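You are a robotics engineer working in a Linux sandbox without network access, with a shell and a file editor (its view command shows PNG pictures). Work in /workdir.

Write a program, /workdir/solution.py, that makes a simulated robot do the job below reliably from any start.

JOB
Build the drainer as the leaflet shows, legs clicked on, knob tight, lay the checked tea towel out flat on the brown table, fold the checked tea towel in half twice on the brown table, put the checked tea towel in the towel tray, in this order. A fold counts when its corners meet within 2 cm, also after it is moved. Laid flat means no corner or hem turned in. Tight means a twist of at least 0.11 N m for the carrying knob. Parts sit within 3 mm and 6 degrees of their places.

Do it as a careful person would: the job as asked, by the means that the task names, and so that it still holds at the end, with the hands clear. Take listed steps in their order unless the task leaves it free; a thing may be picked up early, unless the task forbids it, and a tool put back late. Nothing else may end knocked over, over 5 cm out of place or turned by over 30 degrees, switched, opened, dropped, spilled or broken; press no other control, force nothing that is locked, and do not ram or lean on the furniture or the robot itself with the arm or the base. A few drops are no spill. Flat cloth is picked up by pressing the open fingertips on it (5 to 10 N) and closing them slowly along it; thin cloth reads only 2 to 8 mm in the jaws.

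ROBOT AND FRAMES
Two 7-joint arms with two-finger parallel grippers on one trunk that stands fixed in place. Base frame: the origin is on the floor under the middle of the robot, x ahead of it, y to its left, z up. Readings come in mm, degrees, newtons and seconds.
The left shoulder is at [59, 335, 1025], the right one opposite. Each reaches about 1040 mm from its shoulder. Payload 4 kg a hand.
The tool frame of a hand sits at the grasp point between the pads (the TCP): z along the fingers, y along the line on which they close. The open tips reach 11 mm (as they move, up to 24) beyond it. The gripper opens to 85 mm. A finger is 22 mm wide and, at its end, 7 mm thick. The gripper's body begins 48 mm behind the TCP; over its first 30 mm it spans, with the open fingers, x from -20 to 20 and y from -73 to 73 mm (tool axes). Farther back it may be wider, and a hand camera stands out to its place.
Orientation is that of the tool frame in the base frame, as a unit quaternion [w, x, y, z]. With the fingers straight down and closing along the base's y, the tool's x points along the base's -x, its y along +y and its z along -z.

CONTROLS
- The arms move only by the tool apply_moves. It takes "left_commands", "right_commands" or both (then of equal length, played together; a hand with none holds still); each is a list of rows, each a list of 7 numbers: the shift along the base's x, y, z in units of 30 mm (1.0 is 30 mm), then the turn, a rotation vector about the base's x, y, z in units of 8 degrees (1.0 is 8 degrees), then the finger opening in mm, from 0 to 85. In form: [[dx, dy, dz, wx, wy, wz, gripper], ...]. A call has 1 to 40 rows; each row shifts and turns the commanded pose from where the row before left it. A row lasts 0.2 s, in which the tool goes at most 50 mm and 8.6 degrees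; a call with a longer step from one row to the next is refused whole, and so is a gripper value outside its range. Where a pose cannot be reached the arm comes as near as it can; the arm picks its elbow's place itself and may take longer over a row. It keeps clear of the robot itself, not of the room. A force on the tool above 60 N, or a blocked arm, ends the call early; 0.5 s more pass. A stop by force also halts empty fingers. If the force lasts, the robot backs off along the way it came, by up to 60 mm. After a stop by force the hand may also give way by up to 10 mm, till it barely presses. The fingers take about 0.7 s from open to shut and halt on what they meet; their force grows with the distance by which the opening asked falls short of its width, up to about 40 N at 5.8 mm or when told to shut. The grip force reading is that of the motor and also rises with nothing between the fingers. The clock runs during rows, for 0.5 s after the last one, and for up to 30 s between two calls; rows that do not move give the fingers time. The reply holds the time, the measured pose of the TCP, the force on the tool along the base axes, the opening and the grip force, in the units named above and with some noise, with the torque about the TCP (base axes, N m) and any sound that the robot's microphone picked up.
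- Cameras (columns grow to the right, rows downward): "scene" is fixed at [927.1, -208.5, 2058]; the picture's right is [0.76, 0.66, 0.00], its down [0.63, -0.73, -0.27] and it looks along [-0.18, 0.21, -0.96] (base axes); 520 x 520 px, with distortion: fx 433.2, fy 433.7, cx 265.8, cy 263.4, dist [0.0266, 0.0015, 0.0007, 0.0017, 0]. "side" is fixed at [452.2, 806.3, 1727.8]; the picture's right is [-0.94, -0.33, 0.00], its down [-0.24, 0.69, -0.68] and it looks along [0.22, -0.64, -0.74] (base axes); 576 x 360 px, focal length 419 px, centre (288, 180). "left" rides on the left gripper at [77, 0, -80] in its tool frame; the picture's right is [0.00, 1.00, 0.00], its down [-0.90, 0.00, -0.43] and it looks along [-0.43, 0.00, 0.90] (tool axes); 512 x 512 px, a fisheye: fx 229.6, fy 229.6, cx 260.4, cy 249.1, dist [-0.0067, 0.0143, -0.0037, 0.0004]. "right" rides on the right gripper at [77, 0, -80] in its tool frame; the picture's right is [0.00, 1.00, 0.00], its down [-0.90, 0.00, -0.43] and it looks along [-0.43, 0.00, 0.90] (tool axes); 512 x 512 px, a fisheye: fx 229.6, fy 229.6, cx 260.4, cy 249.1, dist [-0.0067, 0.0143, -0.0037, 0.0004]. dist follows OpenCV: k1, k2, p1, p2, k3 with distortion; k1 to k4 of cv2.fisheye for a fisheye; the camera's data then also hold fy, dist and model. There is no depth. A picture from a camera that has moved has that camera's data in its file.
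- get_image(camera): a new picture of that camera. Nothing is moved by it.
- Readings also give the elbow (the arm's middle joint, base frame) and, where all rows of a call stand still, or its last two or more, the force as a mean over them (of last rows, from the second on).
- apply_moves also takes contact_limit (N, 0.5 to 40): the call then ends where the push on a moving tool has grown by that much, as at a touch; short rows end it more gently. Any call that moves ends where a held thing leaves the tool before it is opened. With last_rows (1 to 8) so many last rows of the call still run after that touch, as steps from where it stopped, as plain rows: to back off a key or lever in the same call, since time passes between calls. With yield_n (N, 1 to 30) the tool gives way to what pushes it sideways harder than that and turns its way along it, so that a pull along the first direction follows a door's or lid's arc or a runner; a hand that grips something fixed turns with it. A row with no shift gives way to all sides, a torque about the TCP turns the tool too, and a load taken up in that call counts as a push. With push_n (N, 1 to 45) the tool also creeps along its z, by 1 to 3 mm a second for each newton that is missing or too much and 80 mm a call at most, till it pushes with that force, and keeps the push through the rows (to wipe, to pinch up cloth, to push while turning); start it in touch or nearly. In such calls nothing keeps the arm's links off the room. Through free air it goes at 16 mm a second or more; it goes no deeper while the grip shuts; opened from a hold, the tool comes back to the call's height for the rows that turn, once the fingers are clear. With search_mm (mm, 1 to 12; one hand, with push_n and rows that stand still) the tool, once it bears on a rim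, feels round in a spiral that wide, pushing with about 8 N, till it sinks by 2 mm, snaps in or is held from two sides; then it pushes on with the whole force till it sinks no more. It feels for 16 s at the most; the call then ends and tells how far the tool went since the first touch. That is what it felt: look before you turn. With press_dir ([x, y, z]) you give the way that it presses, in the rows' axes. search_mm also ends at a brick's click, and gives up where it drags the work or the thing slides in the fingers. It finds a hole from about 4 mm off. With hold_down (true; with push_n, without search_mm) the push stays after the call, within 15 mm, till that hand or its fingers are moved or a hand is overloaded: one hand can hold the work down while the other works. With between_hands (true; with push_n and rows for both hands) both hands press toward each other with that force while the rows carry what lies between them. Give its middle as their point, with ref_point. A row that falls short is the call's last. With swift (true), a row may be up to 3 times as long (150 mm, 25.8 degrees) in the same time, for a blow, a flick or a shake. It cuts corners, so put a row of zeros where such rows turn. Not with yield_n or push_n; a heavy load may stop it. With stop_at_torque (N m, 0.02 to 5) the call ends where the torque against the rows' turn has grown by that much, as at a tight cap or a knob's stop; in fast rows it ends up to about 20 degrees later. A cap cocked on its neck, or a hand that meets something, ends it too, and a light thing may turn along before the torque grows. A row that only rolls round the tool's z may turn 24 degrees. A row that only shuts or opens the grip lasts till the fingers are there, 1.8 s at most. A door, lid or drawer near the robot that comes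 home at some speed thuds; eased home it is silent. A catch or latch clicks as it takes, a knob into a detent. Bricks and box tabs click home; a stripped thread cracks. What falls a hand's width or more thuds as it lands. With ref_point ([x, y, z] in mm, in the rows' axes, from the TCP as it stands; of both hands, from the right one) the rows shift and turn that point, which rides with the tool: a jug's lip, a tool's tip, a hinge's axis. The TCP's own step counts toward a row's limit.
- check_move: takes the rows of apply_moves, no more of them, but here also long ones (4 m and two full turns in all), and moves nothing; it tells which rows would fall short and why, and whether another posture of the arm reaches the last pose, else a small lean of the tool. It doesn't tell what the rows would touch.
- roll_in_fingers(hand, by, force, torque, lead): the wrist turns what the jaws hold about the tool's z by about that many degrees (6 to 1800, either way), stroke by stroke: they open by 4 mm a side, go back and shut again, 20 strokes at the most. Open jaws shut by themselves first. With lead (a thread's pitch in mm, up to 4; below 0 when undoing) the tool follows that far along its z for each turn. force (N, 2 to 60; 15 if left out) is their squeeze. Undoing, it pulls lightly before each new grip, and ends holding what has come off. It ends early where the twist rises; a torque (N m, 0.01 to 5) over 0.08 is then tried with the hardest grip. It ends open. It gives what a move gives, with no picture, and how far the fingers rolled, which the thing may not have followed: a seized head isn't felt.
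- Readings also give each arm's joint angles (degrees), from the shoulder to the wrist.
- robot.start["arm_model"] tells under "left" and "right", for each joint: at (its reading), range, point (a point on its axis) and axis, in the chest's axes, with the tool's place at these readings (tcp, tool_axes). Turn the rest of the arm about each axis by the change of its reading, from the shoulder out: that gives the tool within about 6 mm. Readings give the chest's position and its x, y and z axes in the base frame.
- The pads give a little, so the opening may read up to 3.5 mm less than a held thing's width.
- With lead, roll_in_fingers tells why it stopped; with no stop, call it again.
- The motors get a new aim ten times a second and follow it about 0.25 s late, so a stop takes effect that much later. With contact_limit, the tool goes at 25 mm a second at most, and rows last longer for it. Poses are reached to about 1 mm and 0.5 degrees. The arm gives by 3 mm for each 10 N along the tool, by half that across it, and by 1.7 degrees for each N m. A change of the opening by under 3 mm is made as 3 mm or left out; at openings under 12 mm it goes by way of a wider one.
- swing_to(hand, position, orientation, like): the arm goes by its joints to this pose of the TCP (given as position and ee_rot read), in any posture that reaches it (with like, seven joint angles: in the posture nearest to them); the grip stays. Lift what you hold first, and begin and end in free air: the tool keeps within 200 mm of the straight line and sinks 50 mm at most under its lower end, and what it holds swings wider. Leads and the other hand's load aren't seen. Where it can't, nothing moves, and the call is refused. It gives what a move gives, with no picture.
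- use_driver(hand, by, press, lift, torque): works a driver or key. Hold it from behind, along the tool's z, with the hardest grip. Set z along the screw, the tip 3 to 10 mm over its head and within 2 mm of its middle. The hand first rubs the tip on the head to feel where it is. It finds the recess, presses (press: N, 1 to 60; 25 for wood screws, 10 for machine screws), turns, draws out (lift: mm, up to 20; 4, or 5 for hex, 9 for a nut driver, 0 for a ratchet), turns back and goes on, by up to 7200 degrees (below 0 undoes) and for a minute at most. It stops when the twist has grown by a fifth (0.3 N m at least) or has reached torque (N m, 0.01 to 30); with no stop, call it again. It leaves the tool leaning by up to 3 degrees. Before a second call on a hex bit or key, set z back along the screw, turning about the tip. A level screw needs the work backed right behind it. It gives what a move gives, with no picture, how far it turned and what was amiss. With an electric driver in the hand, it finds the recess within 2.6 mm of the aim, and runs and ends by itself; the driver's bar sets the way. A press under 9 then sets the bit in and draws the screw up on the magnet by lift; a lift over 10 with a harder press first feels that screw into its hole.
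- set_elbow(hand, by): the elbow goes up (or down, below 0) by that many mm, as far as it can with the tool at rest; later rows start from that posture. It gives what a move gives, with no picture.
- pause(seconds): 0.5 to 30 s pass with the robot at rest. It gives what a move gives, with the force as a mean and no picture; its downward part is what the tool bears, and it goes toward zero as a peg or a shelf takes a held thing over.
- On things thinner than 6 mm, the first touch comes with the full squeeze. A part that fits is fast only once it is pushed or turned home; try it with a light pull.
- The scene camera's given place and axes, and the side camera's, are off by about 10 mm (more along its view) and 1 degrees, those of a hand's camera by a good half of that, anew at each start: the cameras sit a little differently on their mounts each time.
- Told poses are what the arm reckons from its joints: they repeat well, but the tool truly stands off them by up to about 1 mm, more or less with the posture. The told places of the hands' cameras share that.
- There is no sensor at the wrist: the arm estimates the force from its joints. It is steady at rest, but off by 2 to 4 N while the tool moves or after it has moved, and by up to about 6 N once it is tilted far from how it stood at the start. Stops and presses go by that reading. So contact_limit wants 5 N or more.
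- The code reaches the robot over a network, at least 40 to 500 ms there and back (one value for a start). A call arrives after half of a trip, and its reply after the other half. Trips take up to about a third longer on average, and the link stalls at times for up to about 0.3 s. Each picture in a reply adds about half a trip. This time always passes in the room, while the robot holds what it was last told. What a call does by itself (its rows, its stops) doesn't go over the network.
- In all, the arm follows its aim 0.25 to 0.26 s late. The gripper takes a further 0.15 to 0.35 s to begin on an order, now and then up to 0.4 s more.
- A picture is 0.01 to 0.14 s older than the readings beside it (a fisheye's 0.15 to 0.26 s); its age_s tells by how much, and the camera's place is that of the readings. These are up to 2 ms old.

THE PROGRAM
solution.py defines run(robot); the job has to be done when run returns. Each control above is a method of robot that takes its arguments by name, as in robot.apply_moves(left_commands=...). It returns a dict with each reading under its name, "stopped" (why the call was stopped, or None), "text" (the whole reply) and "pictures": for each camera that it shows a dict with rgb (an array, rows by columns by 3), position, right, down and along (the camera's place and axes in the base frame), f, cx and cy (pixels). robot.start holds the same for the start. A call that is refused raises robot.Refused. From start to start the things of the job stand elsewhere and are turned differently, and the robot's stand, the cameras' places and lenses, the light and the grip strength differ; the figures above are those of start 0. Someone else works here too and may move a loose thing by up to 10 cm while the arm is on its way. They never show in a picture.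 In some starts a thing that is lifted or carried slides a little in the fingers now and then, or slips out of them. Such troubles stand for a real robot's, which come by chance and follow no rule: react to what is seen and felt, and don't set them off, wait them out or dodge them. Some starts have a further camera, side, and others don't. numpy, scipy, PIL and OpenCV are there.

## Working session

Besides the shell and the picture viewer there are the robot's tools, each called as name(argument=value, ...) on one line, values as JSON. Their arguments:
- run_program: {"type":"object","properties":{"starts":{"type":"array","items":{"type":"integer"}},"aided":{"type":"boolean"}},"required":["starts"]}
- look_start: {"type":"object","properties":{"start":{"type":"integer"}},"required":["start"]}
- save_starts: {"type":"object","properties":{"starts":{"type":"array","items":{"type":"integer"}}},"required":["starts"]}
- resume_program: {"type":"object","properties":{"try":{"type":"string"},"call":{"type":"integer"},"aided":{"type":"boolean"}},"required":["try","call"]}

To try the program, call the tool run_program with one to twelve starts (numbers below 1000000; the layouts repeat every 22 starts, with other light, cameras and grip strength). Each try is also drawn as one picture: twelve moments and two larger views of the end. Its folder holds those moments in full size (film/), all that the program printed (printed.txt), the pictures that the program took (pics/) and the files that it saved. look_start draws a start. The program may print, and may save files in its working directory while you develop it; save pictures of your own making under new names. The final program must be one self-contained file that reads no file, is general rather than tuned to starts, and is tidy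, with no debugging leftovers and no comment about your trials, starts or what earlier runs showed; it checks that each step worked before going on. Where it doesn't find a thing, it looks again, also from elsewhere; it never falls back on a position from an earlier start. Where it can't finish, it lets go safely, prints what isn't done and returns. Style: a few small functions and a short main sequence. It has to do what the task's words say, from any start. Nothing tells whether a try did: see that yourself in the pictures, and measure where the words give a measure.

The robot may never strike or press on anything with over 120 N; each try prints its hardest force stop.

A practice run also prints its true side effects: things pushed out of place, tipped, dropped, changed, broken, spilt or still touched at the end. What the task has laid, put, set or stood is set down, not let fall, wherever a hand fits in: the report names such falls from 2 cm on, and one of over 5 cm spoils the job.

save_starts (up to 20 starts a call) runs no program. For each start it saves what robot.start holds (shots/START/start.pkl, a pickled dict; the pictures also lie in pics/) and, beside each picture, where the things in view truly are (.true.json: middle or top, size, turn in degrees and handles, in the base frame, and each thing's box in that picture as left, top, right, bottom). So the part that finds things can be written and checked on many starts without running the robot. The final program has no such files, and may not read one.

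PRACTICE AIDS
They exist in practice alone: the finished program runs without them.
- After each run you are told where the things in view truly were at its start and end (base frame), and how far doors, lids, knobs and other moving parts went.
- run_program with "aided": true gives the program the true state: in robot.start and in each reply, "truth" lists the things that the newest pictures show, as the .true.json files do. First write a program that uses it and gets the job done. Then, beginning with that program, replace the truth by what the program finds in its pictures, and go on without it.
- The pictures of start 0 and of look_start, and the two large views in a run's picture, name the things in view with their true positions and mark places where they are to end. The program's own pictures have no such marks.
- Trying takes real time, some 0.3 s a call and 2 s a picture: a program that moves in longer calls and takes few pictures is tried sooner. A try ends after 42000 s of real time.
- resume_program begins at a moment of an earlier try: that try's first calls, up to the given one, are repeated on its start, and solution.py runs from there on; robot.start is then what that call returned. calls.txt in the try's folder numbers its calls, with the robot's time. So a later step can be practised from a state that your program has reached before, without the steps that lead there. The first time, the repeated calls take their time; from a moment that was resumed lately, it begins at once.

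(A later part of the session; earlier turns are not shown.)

```bash
cd /workdir && cat src/e_parts.py
```

```text
# ---------------------------------------------------------------- looking

def look(arms, hand, xy, z=OVER_KNOB, heading=None):
    """A picture from straight above a spot, taken with the fingertips at height z."""
    heading = bearing(xy - SHOULDER[hand][:2]) if heading is None else heading
    arms.move({hand: pose_of(hand, xy - 77 * unit(heading), z, heading)})
    return arms.picture(hand)


def locate(arms, hand, slab, last=None, z=OVER_KNOB, heading=-30.0):
    """The place of a slab, seen from above it; the search begins where it was `last`."""
    views = [(np.array([x, y * SIDE[hand]], float), z + 70)
             for x, y in ((640, 330), (780, 330), (640, 130), (780, 130), (680, 480), (560, 300), (680, -60))]
    if last is not None:
        views = [(last[:2], z), (last[:2], z + 90), *views]
    for xy, height in views:
        pic = look(arms, hand, xy, height, heading)
        place = lying(pic, slab)
        if place is not None and np.linalg.norm(place[:2] - pic["position"][:2]) > 40:
            pic = look(arms, hand, place[:2], z, heading)
            place = lying(pic, slab)
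        if place is not None and np.linalg.norm(place[:2] - pic["position"][:2]) < 70:
            place, share = fit(pic, slab, place, [0, 1, 3], (8, 4, 2))
            if share > 0.4:
                return place if last is None else np.r_[place[:3], last[3] + wrap(place[3] - last[3], 90), 0, 0]
    raise Unfinished(f"the {slab.name} is not to be found")


def calibrate(arms, hand, slab):
    """Find a slab, and from four sides of it how the hand's camera is mounted."""
    for _ in range(3):
        place = locate(arms, hand, slab, heading=-135.0 * SIDE[hand])
        pics = [look(arms, hand, place[:2] + ahead * unit(heading * SIDE[hand]), TABLE + z, heading * SIDE[hand])
                for heading, ahead, z in ((-135, -55, 130), (-45, 55, 240), (135, -55, 240), (45, -55, 130))]
        mount, place, share = fit_mount(pics, slab, place)
        if share > 0.5:
            arms.mount[hand] += mount
            return place
    raise Unfinished(f"the {hand} camera's views of the {slab.name} disagree")


def beside(drainer, place, margin):
    return np.abs((place[..., :3] - drainer[:3]) @ stance(drainer))[..., :2].max(-1) > 82 + margin


def loose_parts(pic, drainer):
    return [(kind, place) for kind, place in standing(pic) if beside(drainer, place, 2 + kind.radius / 2)]


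def obstacles_round(place, seen, drainer):
    """The drainer and the parts seen, but for the one at `place`, as rows of x, y, radius and top."""
    parts = [(*p[:2], kind.radius, TABLE + kind.height) for kind, p in seen if np.linalg.norm(p[:2] - place[:2]) > 15]
    body = [(*placed(drainer, [x, y, 0])[:2], 30, drainer[2] + 28) for x in (-54, 0, 54) for y in (-54, 0, 54)]
    legs = [(*placed(drainer, peg)[:2], 12, TABLE + 82) for peg in PEGS]
    return np.array(parts + legs + body * bool(beside(drainer, place, 0)))


def find_part(arms, part, drainer):
    """The place of a part that stands on the table, and the obstacles round it."""
    seen = []
    for view in ((620, 170), (620, -40), (730, 70), (550, 70), (620, -200), (780, 260), (640, 480)):
        found = loose_parts(look(arms, "left", np.array(view, float), OVER_KNOB + 20), drainer)
        seen += found
        for rough in sorted((p for kind, p in found if kind is part), key=lambda p: -p[1]):
            close = loose_parts(look(arms, "left", rough[:2]), drainer)
            seen += close
            for place in (p for kind, p in close if kind is part and np.linalg.norm(p - rough) < 15):
                return place, obstacles_round(place, seen, drainer)
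    raise Lost


def find_fallen(arms, part, drainer):
    """The place of a part on its side and the obstacles round it, or None; the search begins under the hand."""
    start = arms.aim["left"][:2].copy()
    for view in sorted([start, *grid((570, -190), (730, 500), 0, 150)[..., :2].reshape(-1, 2)],
                       key=lambda xy: np.linalg.norm(xy - start)):
        place = fallen(look(arms, "left", view, OVER_KNOB + 20), part, 120)
        if place is not None and (drainer[2] < SEATED_PLATE.top or beside(drainer, place, 0)):
            pic = look(arms, "left", place[:2])
            place = fallen(pic, part, 45)
            if place is not None:
                seen = loose_parts(pic, drainer) + loose_parts(look(arms, "left", np.array([620, 110.0])), drainer)
                return place, obstacles_round(place, [s for s in seen if np.linalg.norm(s[1][:2] - place[:2]) > 40], drainer)
    return None


# ---------------------------------------------------------------- handling parts

def opening_for(part):
    return 2 * part.radius + 16


def room(points, obstacles):
    """The least distance of points from upright cylinders."""
    apart = np.linalg.norm(points[:, None, :2] - obstacles[:, :2], axis=2) - obstacles[:, 2]
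    return np.maximum(apart, points[:, None, 2] - obstacles[:, 3]).min()


def hand_points(pose, opening):
    sections = ((0, 11, 8), (20, 11, 11), (38, 12, 14), (50, 18, 30), (62, 18, 46), (75, 20, 60), (100, 20, 60))
    points = [(x, share * min(73, opening / 2 + out), -back) for back, thick, out in sections
              for x in (-thick, thick) for share in (-1, -0.7, 0.7, 1)]
    points += [(x, y, -back) for x, back in ((-42, 104), (45, 102), (70, 92), (97, 100)) for y in (-20, 0, 20)]
    return pose[:3] + turn_of(pose).apply(points)


def best_grasp(part, poses, obstacles, liking):
    """Of the poses in reach, the one that keeps clearest of the obstacles and is liked best."""
    poses = [p for p in poses if reach_needed("left", raised(p, OVER_CUPS + part.grip)) < REACH]
    if not poses:
        raise Unfinished(f"a {part.name} is out of reach")
    return max(poses, key=lambda p: min(12, room(hand_points(p, opening_for(part)), obstacles)) + liking(p))


def grasp_pose(part, place, obstacles):
    """A grasp of a standing part, upright if there is one in reach."""
    def pose(heading, lean):
        slope = np.tan(np.radians(lean))
        ahead = slope * min(part.height - part.grip, 20) / 2 * unit(heading)
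        z = TABLE + max(part.grip, 1 + 11 * abs(slope))
        return np.array([*(place[:2] + ahead), z, heading + 180, *(lean * unit(heading))])

    outward = bearing(place[:2] - SHOULDER["left"][:2])
    poses = [pose(outward + turn, lean) for turn in range(-150, 141, 10) for lean in (0, 8, -8, 15, -15, 22, 30, 40)]
    return best_grasp(part, poses, obstacles, lambda p: -4 * p[4:].any() - 0.1 * np.hypot(*p[4:]) - 0.01 * abs(p[3] - 170))


def grasp(arms, part, give=3.5):
    """Shut the fingers and lift the part; if they do not meet its width, open them and rise."""
    arms.fingers(["left"], [0])
    if abs(arms.width("left") - 2 * part.radius + 0.5) > give:
        release(arms, opening_for(part), OVER_CUPS + 20)
        return False
    arms.carried = arms.width("left")
    rise(arms, OVER_CUPS + part.grip)
    return True


def lower(arms, goal, early):
    """Go over a pose and down to it, feeling for a touch from `early` mm above; gives the height that is left."""
    arms.move({"left": [raised(goal, arms.aim["left"][2]), shifted(goal, z=early)]})
    arms.move({"left": shifted(goal, z=-10)}, step=4, contact_limit=7)
    return arms.aim["left"][2] - goal[2]


def release(arms, opening, z=OVER_KNOB):
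    arms.carried = None
    arms.fingers(["left"], [opening])
    rise(arms, z)


def rise(arms, z):
    pose = arms.aim["left"]
    arms.move({"left": [shifted(pose, z=15), raised(shifted(pose, z=15), z)]})


def set_aside(arms, part, pose, obstacles):
    """Put the held part, at this pose's height and turn, on a free spot that the upright hand reaches."""
    def merit(pose):
        body = np.c_[pose[:2] + part.radius * unit(np.arange(0, 360, 45)).T, np.full(8, TABLE)]
        return min(50, room(np.r_[body, hand_points(pose, opening_for(part))], obstacles)) + pose[1] / 100

    spots = grid((555, 30), (650, 190), pose[2], 12).reshape(-1, 3)
    lower(arms, max((np.r_[spot, pose[3:]] for spot in spots), key=merit), 16)
    release(arms, opening_for(part), OVER_CUPS)


def pick_up(arms, part, drainer):
    """End with a part in the upright left hand, above the others; gives the obstacles round it."""
    for _ in range(6):
        place, obstacles = find_part(arms, part, drainer)
        pose = grasp_pose(part, place, obstacles)
        arms.move({"left": [raised(pose, OVER_CUPS + 20), raised(pose, TABLE + part.height + 30)]}, opening_for(part))
        pic = arms.picture("left")
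        now = fit(pic, part, place, [0, 1], (4, 2))[0]
        still_there = np.linalg.norm(now - place) < 5 and contrast(pic, part, now[:3]) > 0.4 * part.contrast
        if not (still_there and arms.move({"left": pose}, step=15)):
            rise(arms, OVER_CUPS + 20)
        elif grasp(arms, part):
            if not pose[4:].any():
                return obstacles
            set_aside(arms, part, pose, obstacles)
    raise Unfinished(f"a {part.name} could not be picked up")


def stand_up(arms, part, drainer):
    """Stand a fallen part on the table; one that lies the wrong way for that is first laid down afresh."""
    def tilt(pose):
        """The lean in which the part, taken in this pose, is upright; None if the hand cannot lean so."""
        top = turn_of(pose).inv().apply([*unit(place[3]), 0])
        angle = np.degrees(np.arctan2(top[0], -top[2]))
        return angle if 0 < angle < 80 else None

    for _ in range(4):
        found = find_fallen(arms, part, drainer) if part.profile else None
        if found is None:
            return
        place, obstacles = found
        hold = min(part.height - 8, 1.3 * part.grip)
        outward = bearing(place[:2] - SHOULDER["left"][:2])
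        poses = [np.r_[place[:2] + (hold - part.height / 2) * unit(place[3]), TABLE + max(3, part.radius - 12) + abs(lean) / 5,
                       outward + 175 + wrap(heading - outward + 5), lean * unit(heading) + side * unit(heading + 90)]
                 for heading in (place[3], place[3] + 180) if abs(wrap(heading - outward + 5)) < 160
                 for lean in (-25, -15, 0, 15, 30) for side in (0, 12, -12, 24, -24)]
        pose = best_grasp(part, poses, obstacles,
                          lambda p: 5 * bool(tilt(p)) - abs(p[4:] @ unit(place[3] + 90)) / 5 - np.hypot(*p[4:]) / 30)
        arms.move({"left": raised(pose, OVER_CUPS + 20)}, opening_for(part))
        lower(arms, shifted(pose, z=9), 10)
        if not grasp(arms, part, 6):
            continue
        if tilt(pose):
            return set_aside(arms, part, np.r_[0, 0, TABLE + hold - 3, 165, tilt(pose) * unit(-15)], obstacles)
        turn = wrap(-110 - place[3] + pose[3] - 160) + 160 - pose[3]
        set_aside(arms, part, np.r_[pose[:3], pose[3] + turn, np.hypot(*pose[4:]) * unit(bearing(pose[4:]) + turn)], obstacles)


# ---------------------------------------------------------------- the drainer

PEGS = [(68, 68, 0), (68, -68, 0), (-68, 68, 0), (-68, -68, 0)]
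HOLES = [(34, 34, -70), (34, -34, -70), (-34, 34, -70), (-34, -34, -70)]


def sink_in(arms, goal, depth, force):
    """Lower the held part into a fit that is `depth` deep, feeling for the way in; True if it got there."""
    def short():
        return arms.aim["left"][2] - goal[2] > max(1.5, depth / 3.5) and not arms.heard("snap")

    lower(arms, goal, depth + 12)
    if short():
        arms.fingers(["left"], [0] * 4, push_n=8, press_dir=DOWN)
    if short():
        arms.fingers(["left"], [0] * 10, push_n=force, search_mm=4, press_dir=DOWN)
    return not short()


def put_on(arms, part, slab, drainer, seat, depth, force=8):
    """Fetch a part and bring it down on its seat, a point of the slab; ends holding it there."""
    heading, lost = drainer[3] + (wrap(bearing(seat), 180) if part is CUP else -30), False
    for _ in range(5):
        try:
            if lost:
                stand_up(arms, part, drainer)
            obstacles, lost = pick_up(arms, part, drainer), False
            for _ in range(2):
                drainer[:] = locate(arms, "left", slab, drainer, OVER_KNOB + part.grip, heading)
                if sink_in(arms, np.r_[placed(drainer, seat) + [0, 0, part.grip], heading + 180, 0, 0], depth, force):
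                    arms.carried = None
                    return
                rise(arms, OVER_KNOB + part.grip)
            set_aside(arms, part, pose_of("left", (0, 0), TABLE + part.grip), obstacles)
        except Lost:
            lost = True
            release(arms, opening_for(part))
    raise Unfinished(f"a {part.name} is lost" if lost else f"a {part.name} does not go into its place")


def height_at(arms, xy, expected):
    """How far the top of what stands at a spot is above the expected height, by touch."""
    arms.fingers(["left"], [0])
    return lower(arms, np.r_[xy, expected, arms.aim["left"][3], 0, 0], 14)


def click_leg_on(arms, base, peg):
    put_on(arms, LEG, BASE, base, peg, 12, 45)
    if not arms.heard("snap"):
        arms.fingers(["left"], [0] * 10, push_n=45)
    clicked, xy = arms.heard("snap"), arms.aim["left"][:2].copy()
    release(arms, opening_for(LEG), OVER_CUPS)
    if not clicked:
        height_at(arms, xy, base[2] + LEG.height)
        arms.fingers(["left"], [0] * 12, push_n=45)
        clicked = arms.heard("snap")
        rise(arms, OVER_CUPS)
        if not clicked and abs(height_at(arms, xy, base[2] + LEG.height)) > 1.5:
            raise Unfinished("a leg does not click on")
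        rise(arms, OVER_CUPS)


def carrying(pose, place, goal):
    """The pose that brings a thing, held at `place` in `pose`, to `goal`."""
    turn = np.r_[0, 0, 0, wrap(goal[3] - place[3], 90), 0, 0]
    return np.r_[goal[:3] + placed(turn, pose[:3] - place[:3]), pose[3] + turn[3], placed(turn, [*pose[4:], 0])[:2]]


def try_plate(arms, seat):
    """Take the plate by its boss and set it on the legs' pins; if it does not go on, put it back."""
    plate = locate(arms, "left", PLATE, heading=0.0)
    pose = np.r_[plate[:2] + [1, 0], TABLE + BOSS.grip, 180, 18, 0]
    arms.move({"left": [raised(pose, OVER_CUPS + 20), shifted(pose, z=60)]}, 42)
    now, share = fit(arms.picture("left"), PLATE, plate, [0, 1, 3], (4, 2))
    if not (share > 0.3 and np.linalg.norm(now - plate) < 4 and arms.move({"left": pose}, step=15) and grasp(arms, BOSS)):
        return False
    over = shifted(seat, z=45)
    arms.move({"left": carrying(pose, plate, over)})
    for twist in (0, 0.6, -0.6):
        held, share = fit(arms.picture("left"), PLATE, over, [0, 1, 2, 3], (12, 6, 3, 2))
        before = arms.aim["left"].copy()
        if share > 0.25 and sink_in(arms, carrying(before, held, seat + [0, 0, 0, twist, 0, 0]), 10, 10):
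            return True
        arms.move({"left": [raised(arms.aim["left"], before[2]), before]})
    lower(arms, pose, 12)
    return False


def put_plate_on(arms, base):
    for _ in range(4):
        base[:] = locate(arms, "left", BASE, base, heading=base[3] - 30)
        seat = np.r_[base[:2], SEATED_PLATE.top, base[3], 0, 0]
        try:
            seated = try_plate(arms, seat)
        except Lost:
            seated = False
        release(arms, 38)
        if seated:
            return locate(arms, "left", SEATED_PLATE, seat, heading=seat[3] - 30)
    raise Unfinished("the plate does not go on the legs")


def screw_knob_on(arms, plate):
    put_on(arms, KNOB, SEATED_PLATE, plate, (0, 0, 22), 3)
    xy = arms.aim["left"][:2].copy()
    arms.fingers(["left"], [0] * 3, push_n=5)
    for _ in range(6):
        arms.take(arms.robot.roll_in_fingers(hand="left", by=1440, force=20, torque=0.18, lead=1.25))
        arms.opening["left"] = arms.width("left")
        if "torque" in (arms.reply["stopped"] or ""):
            break
    else:
        raise Unfinished("the knob does not get tight")
    rise(arms, OVER_KNOB + 10)
    if abs(height_at(arms, xy, plate[2] + 14 + KNOB.height)) > 2.5:
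        raise Unfinished("the knob is not screwed down")
    rise(arms, OVER_KNOB + 10)


def build_drainer(arms):
    """Legs, plate, ring, knob and cups, in the leaflet's order; gives the drainer's place."""
    arms.move({"right": pose_of("right", (500, -480), 1000, 135)})
    base = calibrate(arms, "left", BASE)
    for peg in PEGS:
        click_leg_on(arms, base, peg)
    plate = put_plate_on(arms, base)
    put_on(arms, RING, SEATED_PLATE, plate, (0, 0, 0), 14)
    release(arms, opening_for(RING) - 6)
    screw_knob_on(arms, plate)
    for hole in HOLES:
        put_on(arms, CUP, SEATED_PLATE, plate, hole, 70)
        release(arms, opening_for(CUP) - 6)
    return plate
```

```bash
cd /workdir && cat mk.sh; for f in dev/trace.py dev/clear.py dev/ctrace.py dev/dtrace.py dev/exp8.py dev/fake.py scratch/tc.py scratch/sv.py lg.sh cl.sh; do echo "#### $f"; cat $f; done
```

```text
cd /workdir; cat src/[a-z]_*.py "$@" > solution.py; python3 -m py_compile solution.py && wc -l solution.py
#### dev/trace.py


# ---------------------------------------------------------------- DEV ONLY
import functools, json, traceback
LOG = open("log.txt", "w"); DEPTH = [0]; STATE = {'pics': 0, 'truth': {}}
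def fmt(x):
    if isinstance(x, (Part, Slab)): return x.name
    if isinstance(x, Layout): return 'L(%.1f,%.1f,%s)' % (x.edge, x.lane, fmt(x.tray)) if not STATE.get('sv') else ''
    if isinstance(x, np.ndarray): return str(np.round(x, 1).tolist()).replace(' ', '') if x.size < 30 else '<%d>' % x.size
    if isinstance(x, (float, np.floating)): return '%.2f' % x
    if isinstance(x, (tuple, list)): return '(' + ','.join(map(fmt, x)) + ')'
    if isinstance(x, dict): return '{' + ','.join('%s:%s' % (k, fmt(v)) for k, v in x.items()) + '}' if 'rgb' not in x else 'pic'
    return '' if isinstance(x, Arms) else str(x)
def log(*a): print(' ' * DEPTH[0] + ' '.join(map(fmt, a)), file=LOG, flush=True)
def traced(name):
    f = globals()[name]
    @functools.wraps(f)
    def g(*a, **k):
        log('>', name, *a, k or ''); DEPTH[0] += 1
        try: r = f(*a, **k)
        finally: DEPTH[0] -= 1
        if r is not None: log('<', name, r)
        return r
    globals()[name] = g
def valued(name):
    f = globals()[name]
    def g(*a, **k):
        r = f(*a, **k); log('=', name, r); return r
    globals()[name] = g
class Spy:
    def __init__(s, robot): s.r = robot; s.start = robot.start; s.Refused = robot.Refused; s.n = 0; s.t = 0
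    def __getattr__(s, name):
        def call(**k):
            if s.t > STATE.get('cap', 1e9): raise TimeoutError('cap')
            r = getattr(s.r, name)(**k); s.n += 1; s.t = r.get('time') or s.t
            if name == 'get_image':
                STATE['pics'] += 1; T = r.get('truth') or []
                log('#%d' % s.n, 'pic', STATE['pics'], k['camera'])
                for t in T:
                    if 'own_corners' in t and STATE.get('cloth'): log('   towel', np.int32(t['own_corners']).tolist(), 'top', t['top_z'], str(t.get('lies_open')))
                json.dump(T, open('truth%03d.json' % STATE['pics'], 'w'))
            elif name != 'pause':
                extra = [l[:110] for l in r['text'].split('\n') if l and not l.startswith(('time', 'left_', 'right_', 'chest', 'stopped', '(left joints', '(right joints'))]
                opts = {a: b for a, b in k.items() if 'commands' not in a}
                for h in HANDS:
                    if h + '_commands' in k or k.get('hand') == h:
                        log('#%d' % s.n, '%.0fs' % s.t, h[0], np.array(r[h + '_position']), 'w', '%.1f/%.0f' % (r[h + '_width'], r[h + '_finger_force']), 'F', np.array(r[h + '_contact_force']), opts or '', (r['stopped'] or '')[:130].replace('the force on the tool changed by as much as was asked; the commanded pose now lies on the row', 'TOUCH'), extra or '')
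            return r
        return call
def guarded(robot, body):
    robot = Spy(robot)
    try: body(Arms(robot))
    except Unfinished as e: print('UNFINISHED', e); log('UNFINISHED', e)
    except Exception as e: print('ERROR', repr(e)[:150]); log(traceback.format_exc())
    print('t', robot.t)
#### dev/clear.py
def truth(A, cam='scene'): return A.robot.get_image(camera=cam)['truth']
BASES = [(610,358),(622,393),(617,394),(618,369),(598,336),(610,387),(621,420),(601,355),(610,360),(615,342),(613,371),(612,368),(621,352),(627,373),(608,363),(622,400),(618,418),(616,348),(614,362),(614,406),(614,421),(614,411)]
def layout_no(robot):
    b = [t for t in robot.start['truth'] if t['name'] == 'drainer base'][0]['centre'][:2]
    return int(np.argmin(np.linalg.norm(np.array(BASES) - b, axis=1)))
def clear_table(A):
    names = ('cutlery cup', 'drainer leg', 'carrying knob', 'marker ring')
    home = {h: pose_of(h, (474, 230 * SIDE[h]), 936, 0, (10, 0)) for h in HANDS}
    A.move(home, swift=True, step=100, turn=24)
    def job(h, t):
        x, y, _ = t['centre']
        az = bearing(np.array([x - 59, y - 335 * SIDE[h]])); lean = max(0, (np.hypot(x - 59, y - 335 * SIDE[h]) - 660) / 5)
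        z = {98: 822, 66: 790, 9: 743}[int(max(t['size'][2], 9))] if t.get('tilt', 0) < 30 else 743; w = min(85, t['size'][0] + 18)
        g = pose_of(h, (x, y), z, az * (lean > 0), unit(az) * lean); up = shifted(g, z=861 - g[2] + (45 if z > 800 else 0))
        out = up.copy(); out[0] = 430; out[1] = SIDE[h] * max(y * SIDE[h], 110)
        a = A.aim[h]
        tr = [(a + (up - a) * s, w) for s in (.25, .5, .75, 1)] + [(up + (g - up) * s, w) for s in (.4, .8, 1, 1)] + [(g, 0)] * 3 + [(g + (up - g) * s, 0) for s in (.5, 1)]
        return tr + [(up + (out - up) * s, 0) for s in (.33, .66, 1, 1)] + [(out, w + 5)]
    T = [t for t in A.robot.start['truth'] if t['name'] in names]
    for sweep in range(3):
        for group in ([t for t in T if t['name'] == names[0]], [t for t in T if t['name'] != names[0]]):
            group.sort(key=lambda t: -t['centre'][1])
            while group:
                a = group.pop(0); far = [t for t in group if a['centre'][1] - t['centre'][1] > 175 and t['centre'][1] < 90 and a['centre'][1] > -60]
                if far:
                    group.remove(far[0]); A.play({'left': job('left', a), 'right': job('right', far[0])}, swift=True)
                else:
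                    h = 'left' if a['centre'][1] > 20 else 'right'; o = 'right' if h == 'left' else 'left'; tr = job(h, a); b = A.aim[o].copy()
                    A.play({h: tr, o: [(b + (home[o] - b) * min(1, (i + 1) / 3), A.opening[o]) for i in range(len(tr))]}, swift=True)
        T = [t for t in truth(A) if t['name'] in names and t['centre'][2] > 735 and t['centre'][0] > 495]
        log('left over', A.reply['time'], [(t['name'], t['centre']) for t in T])
        if not T: break
_play, _row = Arms.play, Arms.row
def long_row(self, hand, pose, opening):
    before, after = turn_of(self.aim[hand]), turn_of(pose)
    shift = pose[:3] - self.aim[hand][:3] - after.apply([0, 0, TIP]) + before.apply([0, 0, TIP])
    turn = (after * before.inv()).as_rotvec(degrees=True)
    self.aim[hand], self.opening[hand] = np.array(pose, float), opening
    return [*map(float, shift / 30), *map(float, turn / 8), float(opening)]
def play(self, tracks, **o):
    Arms.row = long_row if o.get('swift') else _row
    return _play(self, tracks, **o)
Arms.play = play
#### dev/ctrace.py
for n in 'lay_of_the_land pinch press_and_slide string_out open_heap lay_by_hem draw_over_table fetch lay_flat fold_lengthwise lift_strip smooth_strip fold_across fold_twice shove grip_overhang put_in_tray'.split(): traced(n)
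for n in 'stretch middle_line is_rectangle'.split(): valued(n)
def towel_truth(A, tag):
    if 'truth' not in A.robot.start: return
    for cam in ('scene', 'left', 'right'):
        for t in A.robot.get_image(camera=cam).get('truth') or []:
            if 'own_corners' in t:
                E = np.array(t['own_corners'], float); STATE['E'] = E
                log('TRUE', tag, np.int32(E).tolist(), 'top', int(t['top_z']), 'open', str(t['lies_open']), 'gaps', np.int32([np.linalg.norm(E[i] - E[j]) for i in range(4) for j in range(i)]).tolist()); return E
_survey = survey
def survey(arms, views, height=2):
    c = _survey(arms, views, height); STATE['sv'] = STATE.get('sv', 0) + 1; np.savez_compressed('cover%02d.npz' % STATE['sv'], c=c)
    h = heading_of(c); K = corners_of(c, h)
    log('SURVEY', STATE['sv'], 'pic', STATE['pics'], 'head', h, np.int32(K).tolist(), 'sides', np.int32(np.linalg.norm(K - np.roll(K, 1, 0), axis=1)).tolist(), 'area %.3f' % share_of(c, TOWEL), 'blunt', bluntness(c), 'ymax', SPOTS[c][:, 1].max())
    towel_truth(arms, 'survey'); return c
def after(name):
    f = globals()[name]
    def g(arms, *a, **k):
        r = f(arms, *a, **k); towel_truth(arms, name); return r
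    globals()[name] = g
for n in 'gather carry_between grip_overhang'.split(): after(n)
_fingers = Arms.fingers
def fingers(self, hands, openings, **k):
    r = _fingers(self, hands, openings, **k)
    if list(openings) == [0, 0] and not k and len(hands) == 1: towel_truth(self, 'hang'); self.robot.get_image(camera='left')
    return r
Arms.fingers = fingers
_tighten = tighten
def tighten(arms):
    if STATE.get('no_tighten'): return
    before = {h: (arms.width(h), arms.reply[h + '_finger_force']) for h in gripping(arms)}; n = arms.robot.n
    _tighten(arms)
    if arms.robot.n > n:
        log('TIGHTEN', before, {h: (arms.width(h), arms.reply[h + '_finger_force']) for h in before})
        STATE['drops'] = STATE.get('drops', 0) + (len(gripping(arms)) < len(before))
        STATE['no_tighten'] = STATE['drops'] > 1
#### dev/dtrace.py
for n in 'locate calibrate find_part find_fallen stand_up set_aside pick_up put_on sink_in height_at click_leg_on try_plate put_plate_on screw_knob_on'.split(): traced(n)
for n in 'fit_mount lying fallen best_grasp lower carrying'.split(): valued(n)
_fit = fit
def fit(pic, thing, place, free, reaches):
    r = _fit(pic, thing, place, free, reaches)
    if reaches != (3, 2): log('= fit', thing, np.array(place, float), r, contrast(pic, thing, r[0][:3]) if isinstance(thing, Part) else '')
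    return r
_standing = standing
def standing(pic):
    r = _standing(pic); log('= standing', [(k, p[:2]) for k, p in r]); return r
#### dev/exp8.py
VARIANTS = dict(A=dict(at=(-99, -71), skew=35, turn=-35, lean=25, hang=280), B=dict(at=(-104, -72), skew=35, turn=-15, lean=40, hang=283),
                C=dict(at=(-104, -32), skew=0, turn=0, lean=25, hang=232), D=dict(at=(-104, 0), skew=0, turn=0, lean=25, hang=232))
def force_drops(which):
    f = globals()['pick_up']
    def g(arms, part, drainer):
        r = f(arms, part, drainer)
        if part in which:
            which.remove(part); log('FORCED DROP', part)
            arms.move({'left': np.r_[640, 170, arms.aim['left'][2] + 20, arms.aim['left'][3], 14, 6]})
            arms.fingers(['left'], [opening_for(part)])
        return r
    globals()['pick_up'] = g
def run(robot):
    k = layout_no(robot)
    def drainer(arms):
        STATE['cap'] = 1300
        if k == 2: force_drops([LEG, KNOB, CUP])
        build_drainer(arms); clear_hands(arms); print('done')
    def cloth(arms):
        STATE['cap'] = 600
        HOLD.update(VARIANTS[{3: 'A', 14: 'A', 4: 'B', 15: 'B', 5: 'C', 16: 'C', 17: 'D', 19: 'D'}[k]])
        clear_table(arms)
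        base = calibrate(arms, 'left', BASE)
        layout = lay_of_the_land(arms, base)
        globals()['lay_of_the_land'] = lambda *a: layout
        if k in (14, 15, 16, 19): globals()['locate'] = lambda *a: np.array([670, -60, 770, 0, 0, 0.])
        finish_towel(arms, base)
        print('done', arms.robot.t); log('DONE')
        lay_flat(arms, layout, False)
        print('flat again')
    guarded(robot, drainer if k in (13, 0, 1, 2) else cloth)
#### dev/fake.py
"""kinematic stand-in robot to catch syntax/limit errors before a real run"""
import pickle, json, numpy as np, copy
from scipy.spatial.transform import Rotation as Rot
class Fake:
    class Refused(Exception): pass
    def __init__(s,n,hook=None):
        s.start=pickle.load(open(f'/workdir/shots/{n}/start.pkl','rb')); s.start['truth']=json.load(open(f'/workdir/shots/{n}/pics/000_scene.true.json'))['things']
        s.st={k:v for k,v in s.start.items() if k!='pictures'}; s.st['pictures']={}; s.hook=hook; s.worst=0
    def apply_moves(s,**k):
        st=s.st=copy.deepcopy(s.st); n=0
        for h,sg in(('left',1),('right',-1)):
            rows=k.get(h+'_commands')
            if not rows: continue
            assert len(rows)<=40; n=len(rows)
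            p=np.array(st[h+'_position']); q=st[h+'_ee_rot']; R=Rot.from_quat([*q[1:],q[0]]); m=3 if k.get('swift') else 1
            for r in rows:
                r=np.array(r); w=r[3:6]*8
                pure=np.linalg.norm(r[:3])<1e-6 and np.linalg.norm(np.cross(w,R.apply([0,0,1])))<0.3
                assert np.linalg.norm(r[:3])*30<=50*m and np.linalg.norm(w)<=max(8.6*m,24*pure) and 0<=r[6]<=85,(h,r)
                p=p+r[:3]*30; R=Rot.from_rotvec(w,degrees=True)*R
                st[h+'_joint angles'][6]+=sg*(w@R.apply([0,0,1]))
                d=np.linalg.norm(p-R.apply([0,0,309.5])-[59,335*sg,1025])
                if d>725 or d<262: print('  far',h,p.round(),round(d),'t',round(st['time'],1))
            q=R.as_quat(); st[h+'_position']=list(p); st[h+'_ee_rot']=[q[3],*q[:3]]; st[h+'_width']=max(rows[-1][6],2)
        st['time']+=n*.2+.8; return st
    def get_image(s,camera):
        if s.hook: s.hook(s)
        return dict(pictures={camera:s.start['pictures'][camera]},truth=s.st['truth'],stopped=None,text='')
    def set_elbow(s,**k): return s.st
#### scratch/tc.py
import sys; sys.path[:0]=['/workdir','/workdir/dev']
import solution as S, fake, numpy as np, json, pickle, cv2
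class F(fake.Fake):
    def apply_moves(s,**k):
        if k.get('contact_limit')==5:
            k={a:(b[:max(1,len(b)*55//100)] if 'commands' in a else b) for a,b in k.items()}; st=super().apply_moves(**k); st['stopped']='touch'; st['text']=''; return st
        st=super().apply_moves(**k); st['text']=''; st['stopped']=None
        for h in S.HANDS: st[h+'_finger_force']=35
        return st
    def pause(s,**k): s.st['time']+=1; return s.st
    def get_image(s,camera): return dict(pictures={camera:s.start['pictures'][camera]},truth=[],stopped=None,text='')
def rect(c,size,h):
    d=S.SPOTS-c; return (np.abs(d@S.unit(h))<size[0]/2)&(np.abs(d@S.unit(h+90))<size[1]/2)
seq=[rect((820,-20),(110,300),-5),rect((670,-20),(360,480),3),rect((700,-20),(370,512),2),rect((625,-20),(186,512),0),rect((625,-20),(186,280),0),rect((650,-60),(258,186),4),
     rect((695,-420),(258,186),0),rect((650,-60),(258,186),4),rect((690,-20),(440,370),0),rect((700,-20),(370,512),2)]
def sv(arms,views,height=2):
    arms.move({h:[S.overhead(arms,h),S.view_pose(h,y)] for h,y in views.items()},85); return seq.pop(0)
def shove(arms,view,goal,heading,*a):
    S.press_and_slide(arms,{'right':S.on_table('right',goal+20,17)},{'right':S.on_table('right',goal,-17)}); return rect(goal,(258,186),heading)
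S._survey=sv; S.clear_table=lambda a:None; S.shove=shove
S.calibrate=lambda a,h,sl:np.array([695,-420,770,0,0,0.]) if h=='right' else np.array([610,358,756,20,0,0.])
S.locate=lambda *a:np.array([695,-420,770,0,0,0.])
S.fit=lambda pic,th,pl,*a:(np.array(pl,float),1)
S.run(F(int(sys.argv[1])))
#### scratch/sv.py
exec(open('/workdir/scratch/c0.py').read())
import sys
def surveys(run,s):
    fs=sorted(x for x in glob.glob(f'/workdir/runs/{run}_start{s}/pics/*.png') if '/000_' not in x)
    L=open(f'/workdir/runs/{run}_start{s}/log.txt').read()
    cams=dict((int(a),b) for a,b in re.findall(r'pic (\d+) (left|right|scene)',L))
    out={}
    for n,p in re.findall(r'SURVEY (\d+) pic (\d+)',L):
        p=int(p); idx=[p-1,p] if cams[p]=='right' and cams.get(p-1)=='left' and cams.get(p-2)!='zz' else [p]
        ps=[cam.load(fs[i-1]) for i in idx]
        if len(ps)==2 and np.linalg.norm(ps[0]['position']-ps[1]['position'])>330: ps=ps[1:]
        out[int(n)]=ps
    return out
def sheet(items,cols=4,s=1.6,lo=(450,-330),hi=(960,310),name='m'):
    ims=[]
    for tag,ps in items:
        im=pv(ps,s=s,lo=lo,hi=hi).copy(); cv2.putText(im,tag,(4,14),0,.5,(255,255,0),1); ims.append(im)
    while len(ims)%cols: ims.append(ims[0]*0)
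    cv2.imwrite(f'/workdir/v/{name}.png',np.vstack([np.hstack(ims[i:i+cols]) for i in range(0,len(ims),cols)])[...,::-1])
if __name__=='__main__':
    items=[]
    for a in sys.argv[2:]:
        s,*ns=a.split(':'); S=surveys(sys.argv[1],s)
        items+=[(f'{s}:{n}',S[n]) for n in (map(int,ns[0].split(',')) if ns else S)]
    sheet(items)
#### lg.sh
# lg.sh RUN START [from] [to]
grep -v "^ *towel ((788\| pic [0-9]" /workdir/runs/$1_start$2/log.txt | sed -E "s/\((left|right) joints allow[^)]*\)?//; s/\((left|right) j[^)]*$//; s/stopped in row [0-9]+ \((left|right) hand\)://; s/; the commanded pose is now the measured one//; s/,0.0,0.0\]/]/g; s/\.0([],])/\1/g; s/ +$//"
#### cl.sh
# cl.sh RUN START : compact cloth log
python3 - $1 $2 <<'P'
import re,sys
out=[]
for l in open(f'/workdir/runs/{sys.argv[1]}_start{sys.argv[2]}/log.txt'):
    l=l.strip()
    if m:=re.match(r'SURVEY (\d+).* sides (\S+) area (\S+) blunt (\S+)',l): out.append(f'\nS{m[1]} {m[2]} a{m[3]} b{m[4]}')
    elif m:=re.match(r'TRUE survey (\S+) top (\d+) open (\S+) gaps (\S+)',l): out.append(f'top{m[2]} g{m[4]}')
    elif m:=re.match(r'TRUE hang.* gaps (\S+)',l): out.append('hang'+m[1])
    elif m:=re.match(r'> lay_by_hem .*> (\S+) (\S+)$',l): out.append(f'|hem{float(m[1]):.0f}/{m[2]}')
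    elif m:=re.match(r'> (open_heap|fetch|smooth_strip|fold_lengthwise|lift_strip|grip_overhang|press_and_slide)',l): out.append('|'+m[1].split('_')[0])
    elif m:=re.match(r'= stretch (\d+)',l): out.append('str'+m[1])
    elif m:=re.match(r'< (draw_over_table|lift_strip|pinch|put_in_tray) (False|\(\))',l): out.append(m[1][:5]+'-FAIL')
    elif m:=re.match(r'#\d+ (\d+)s ([lr]) \[(\d+)\S*?,(-?\d+).* w (\S+) F.*push_n:(8|12)',l): out.append(f'{m[2]}({m[3]},{m[4]})')
    elif m:=re.match(r'TIGHTEN (.*)',l): out.append('T'+re.sub(r'left|right|\.\d+(?=\))|[{}:]|0(?=,)','',m[1]).replace(' ','>'))
    elif re.search('DONE|FORCED|UNFIN|Error:|out of reach|overload|above 60',l): out.append('!!'+(l[:8]+'reach' if 'reach' in l else l[:60]))
print(' '.join(out))
P
```

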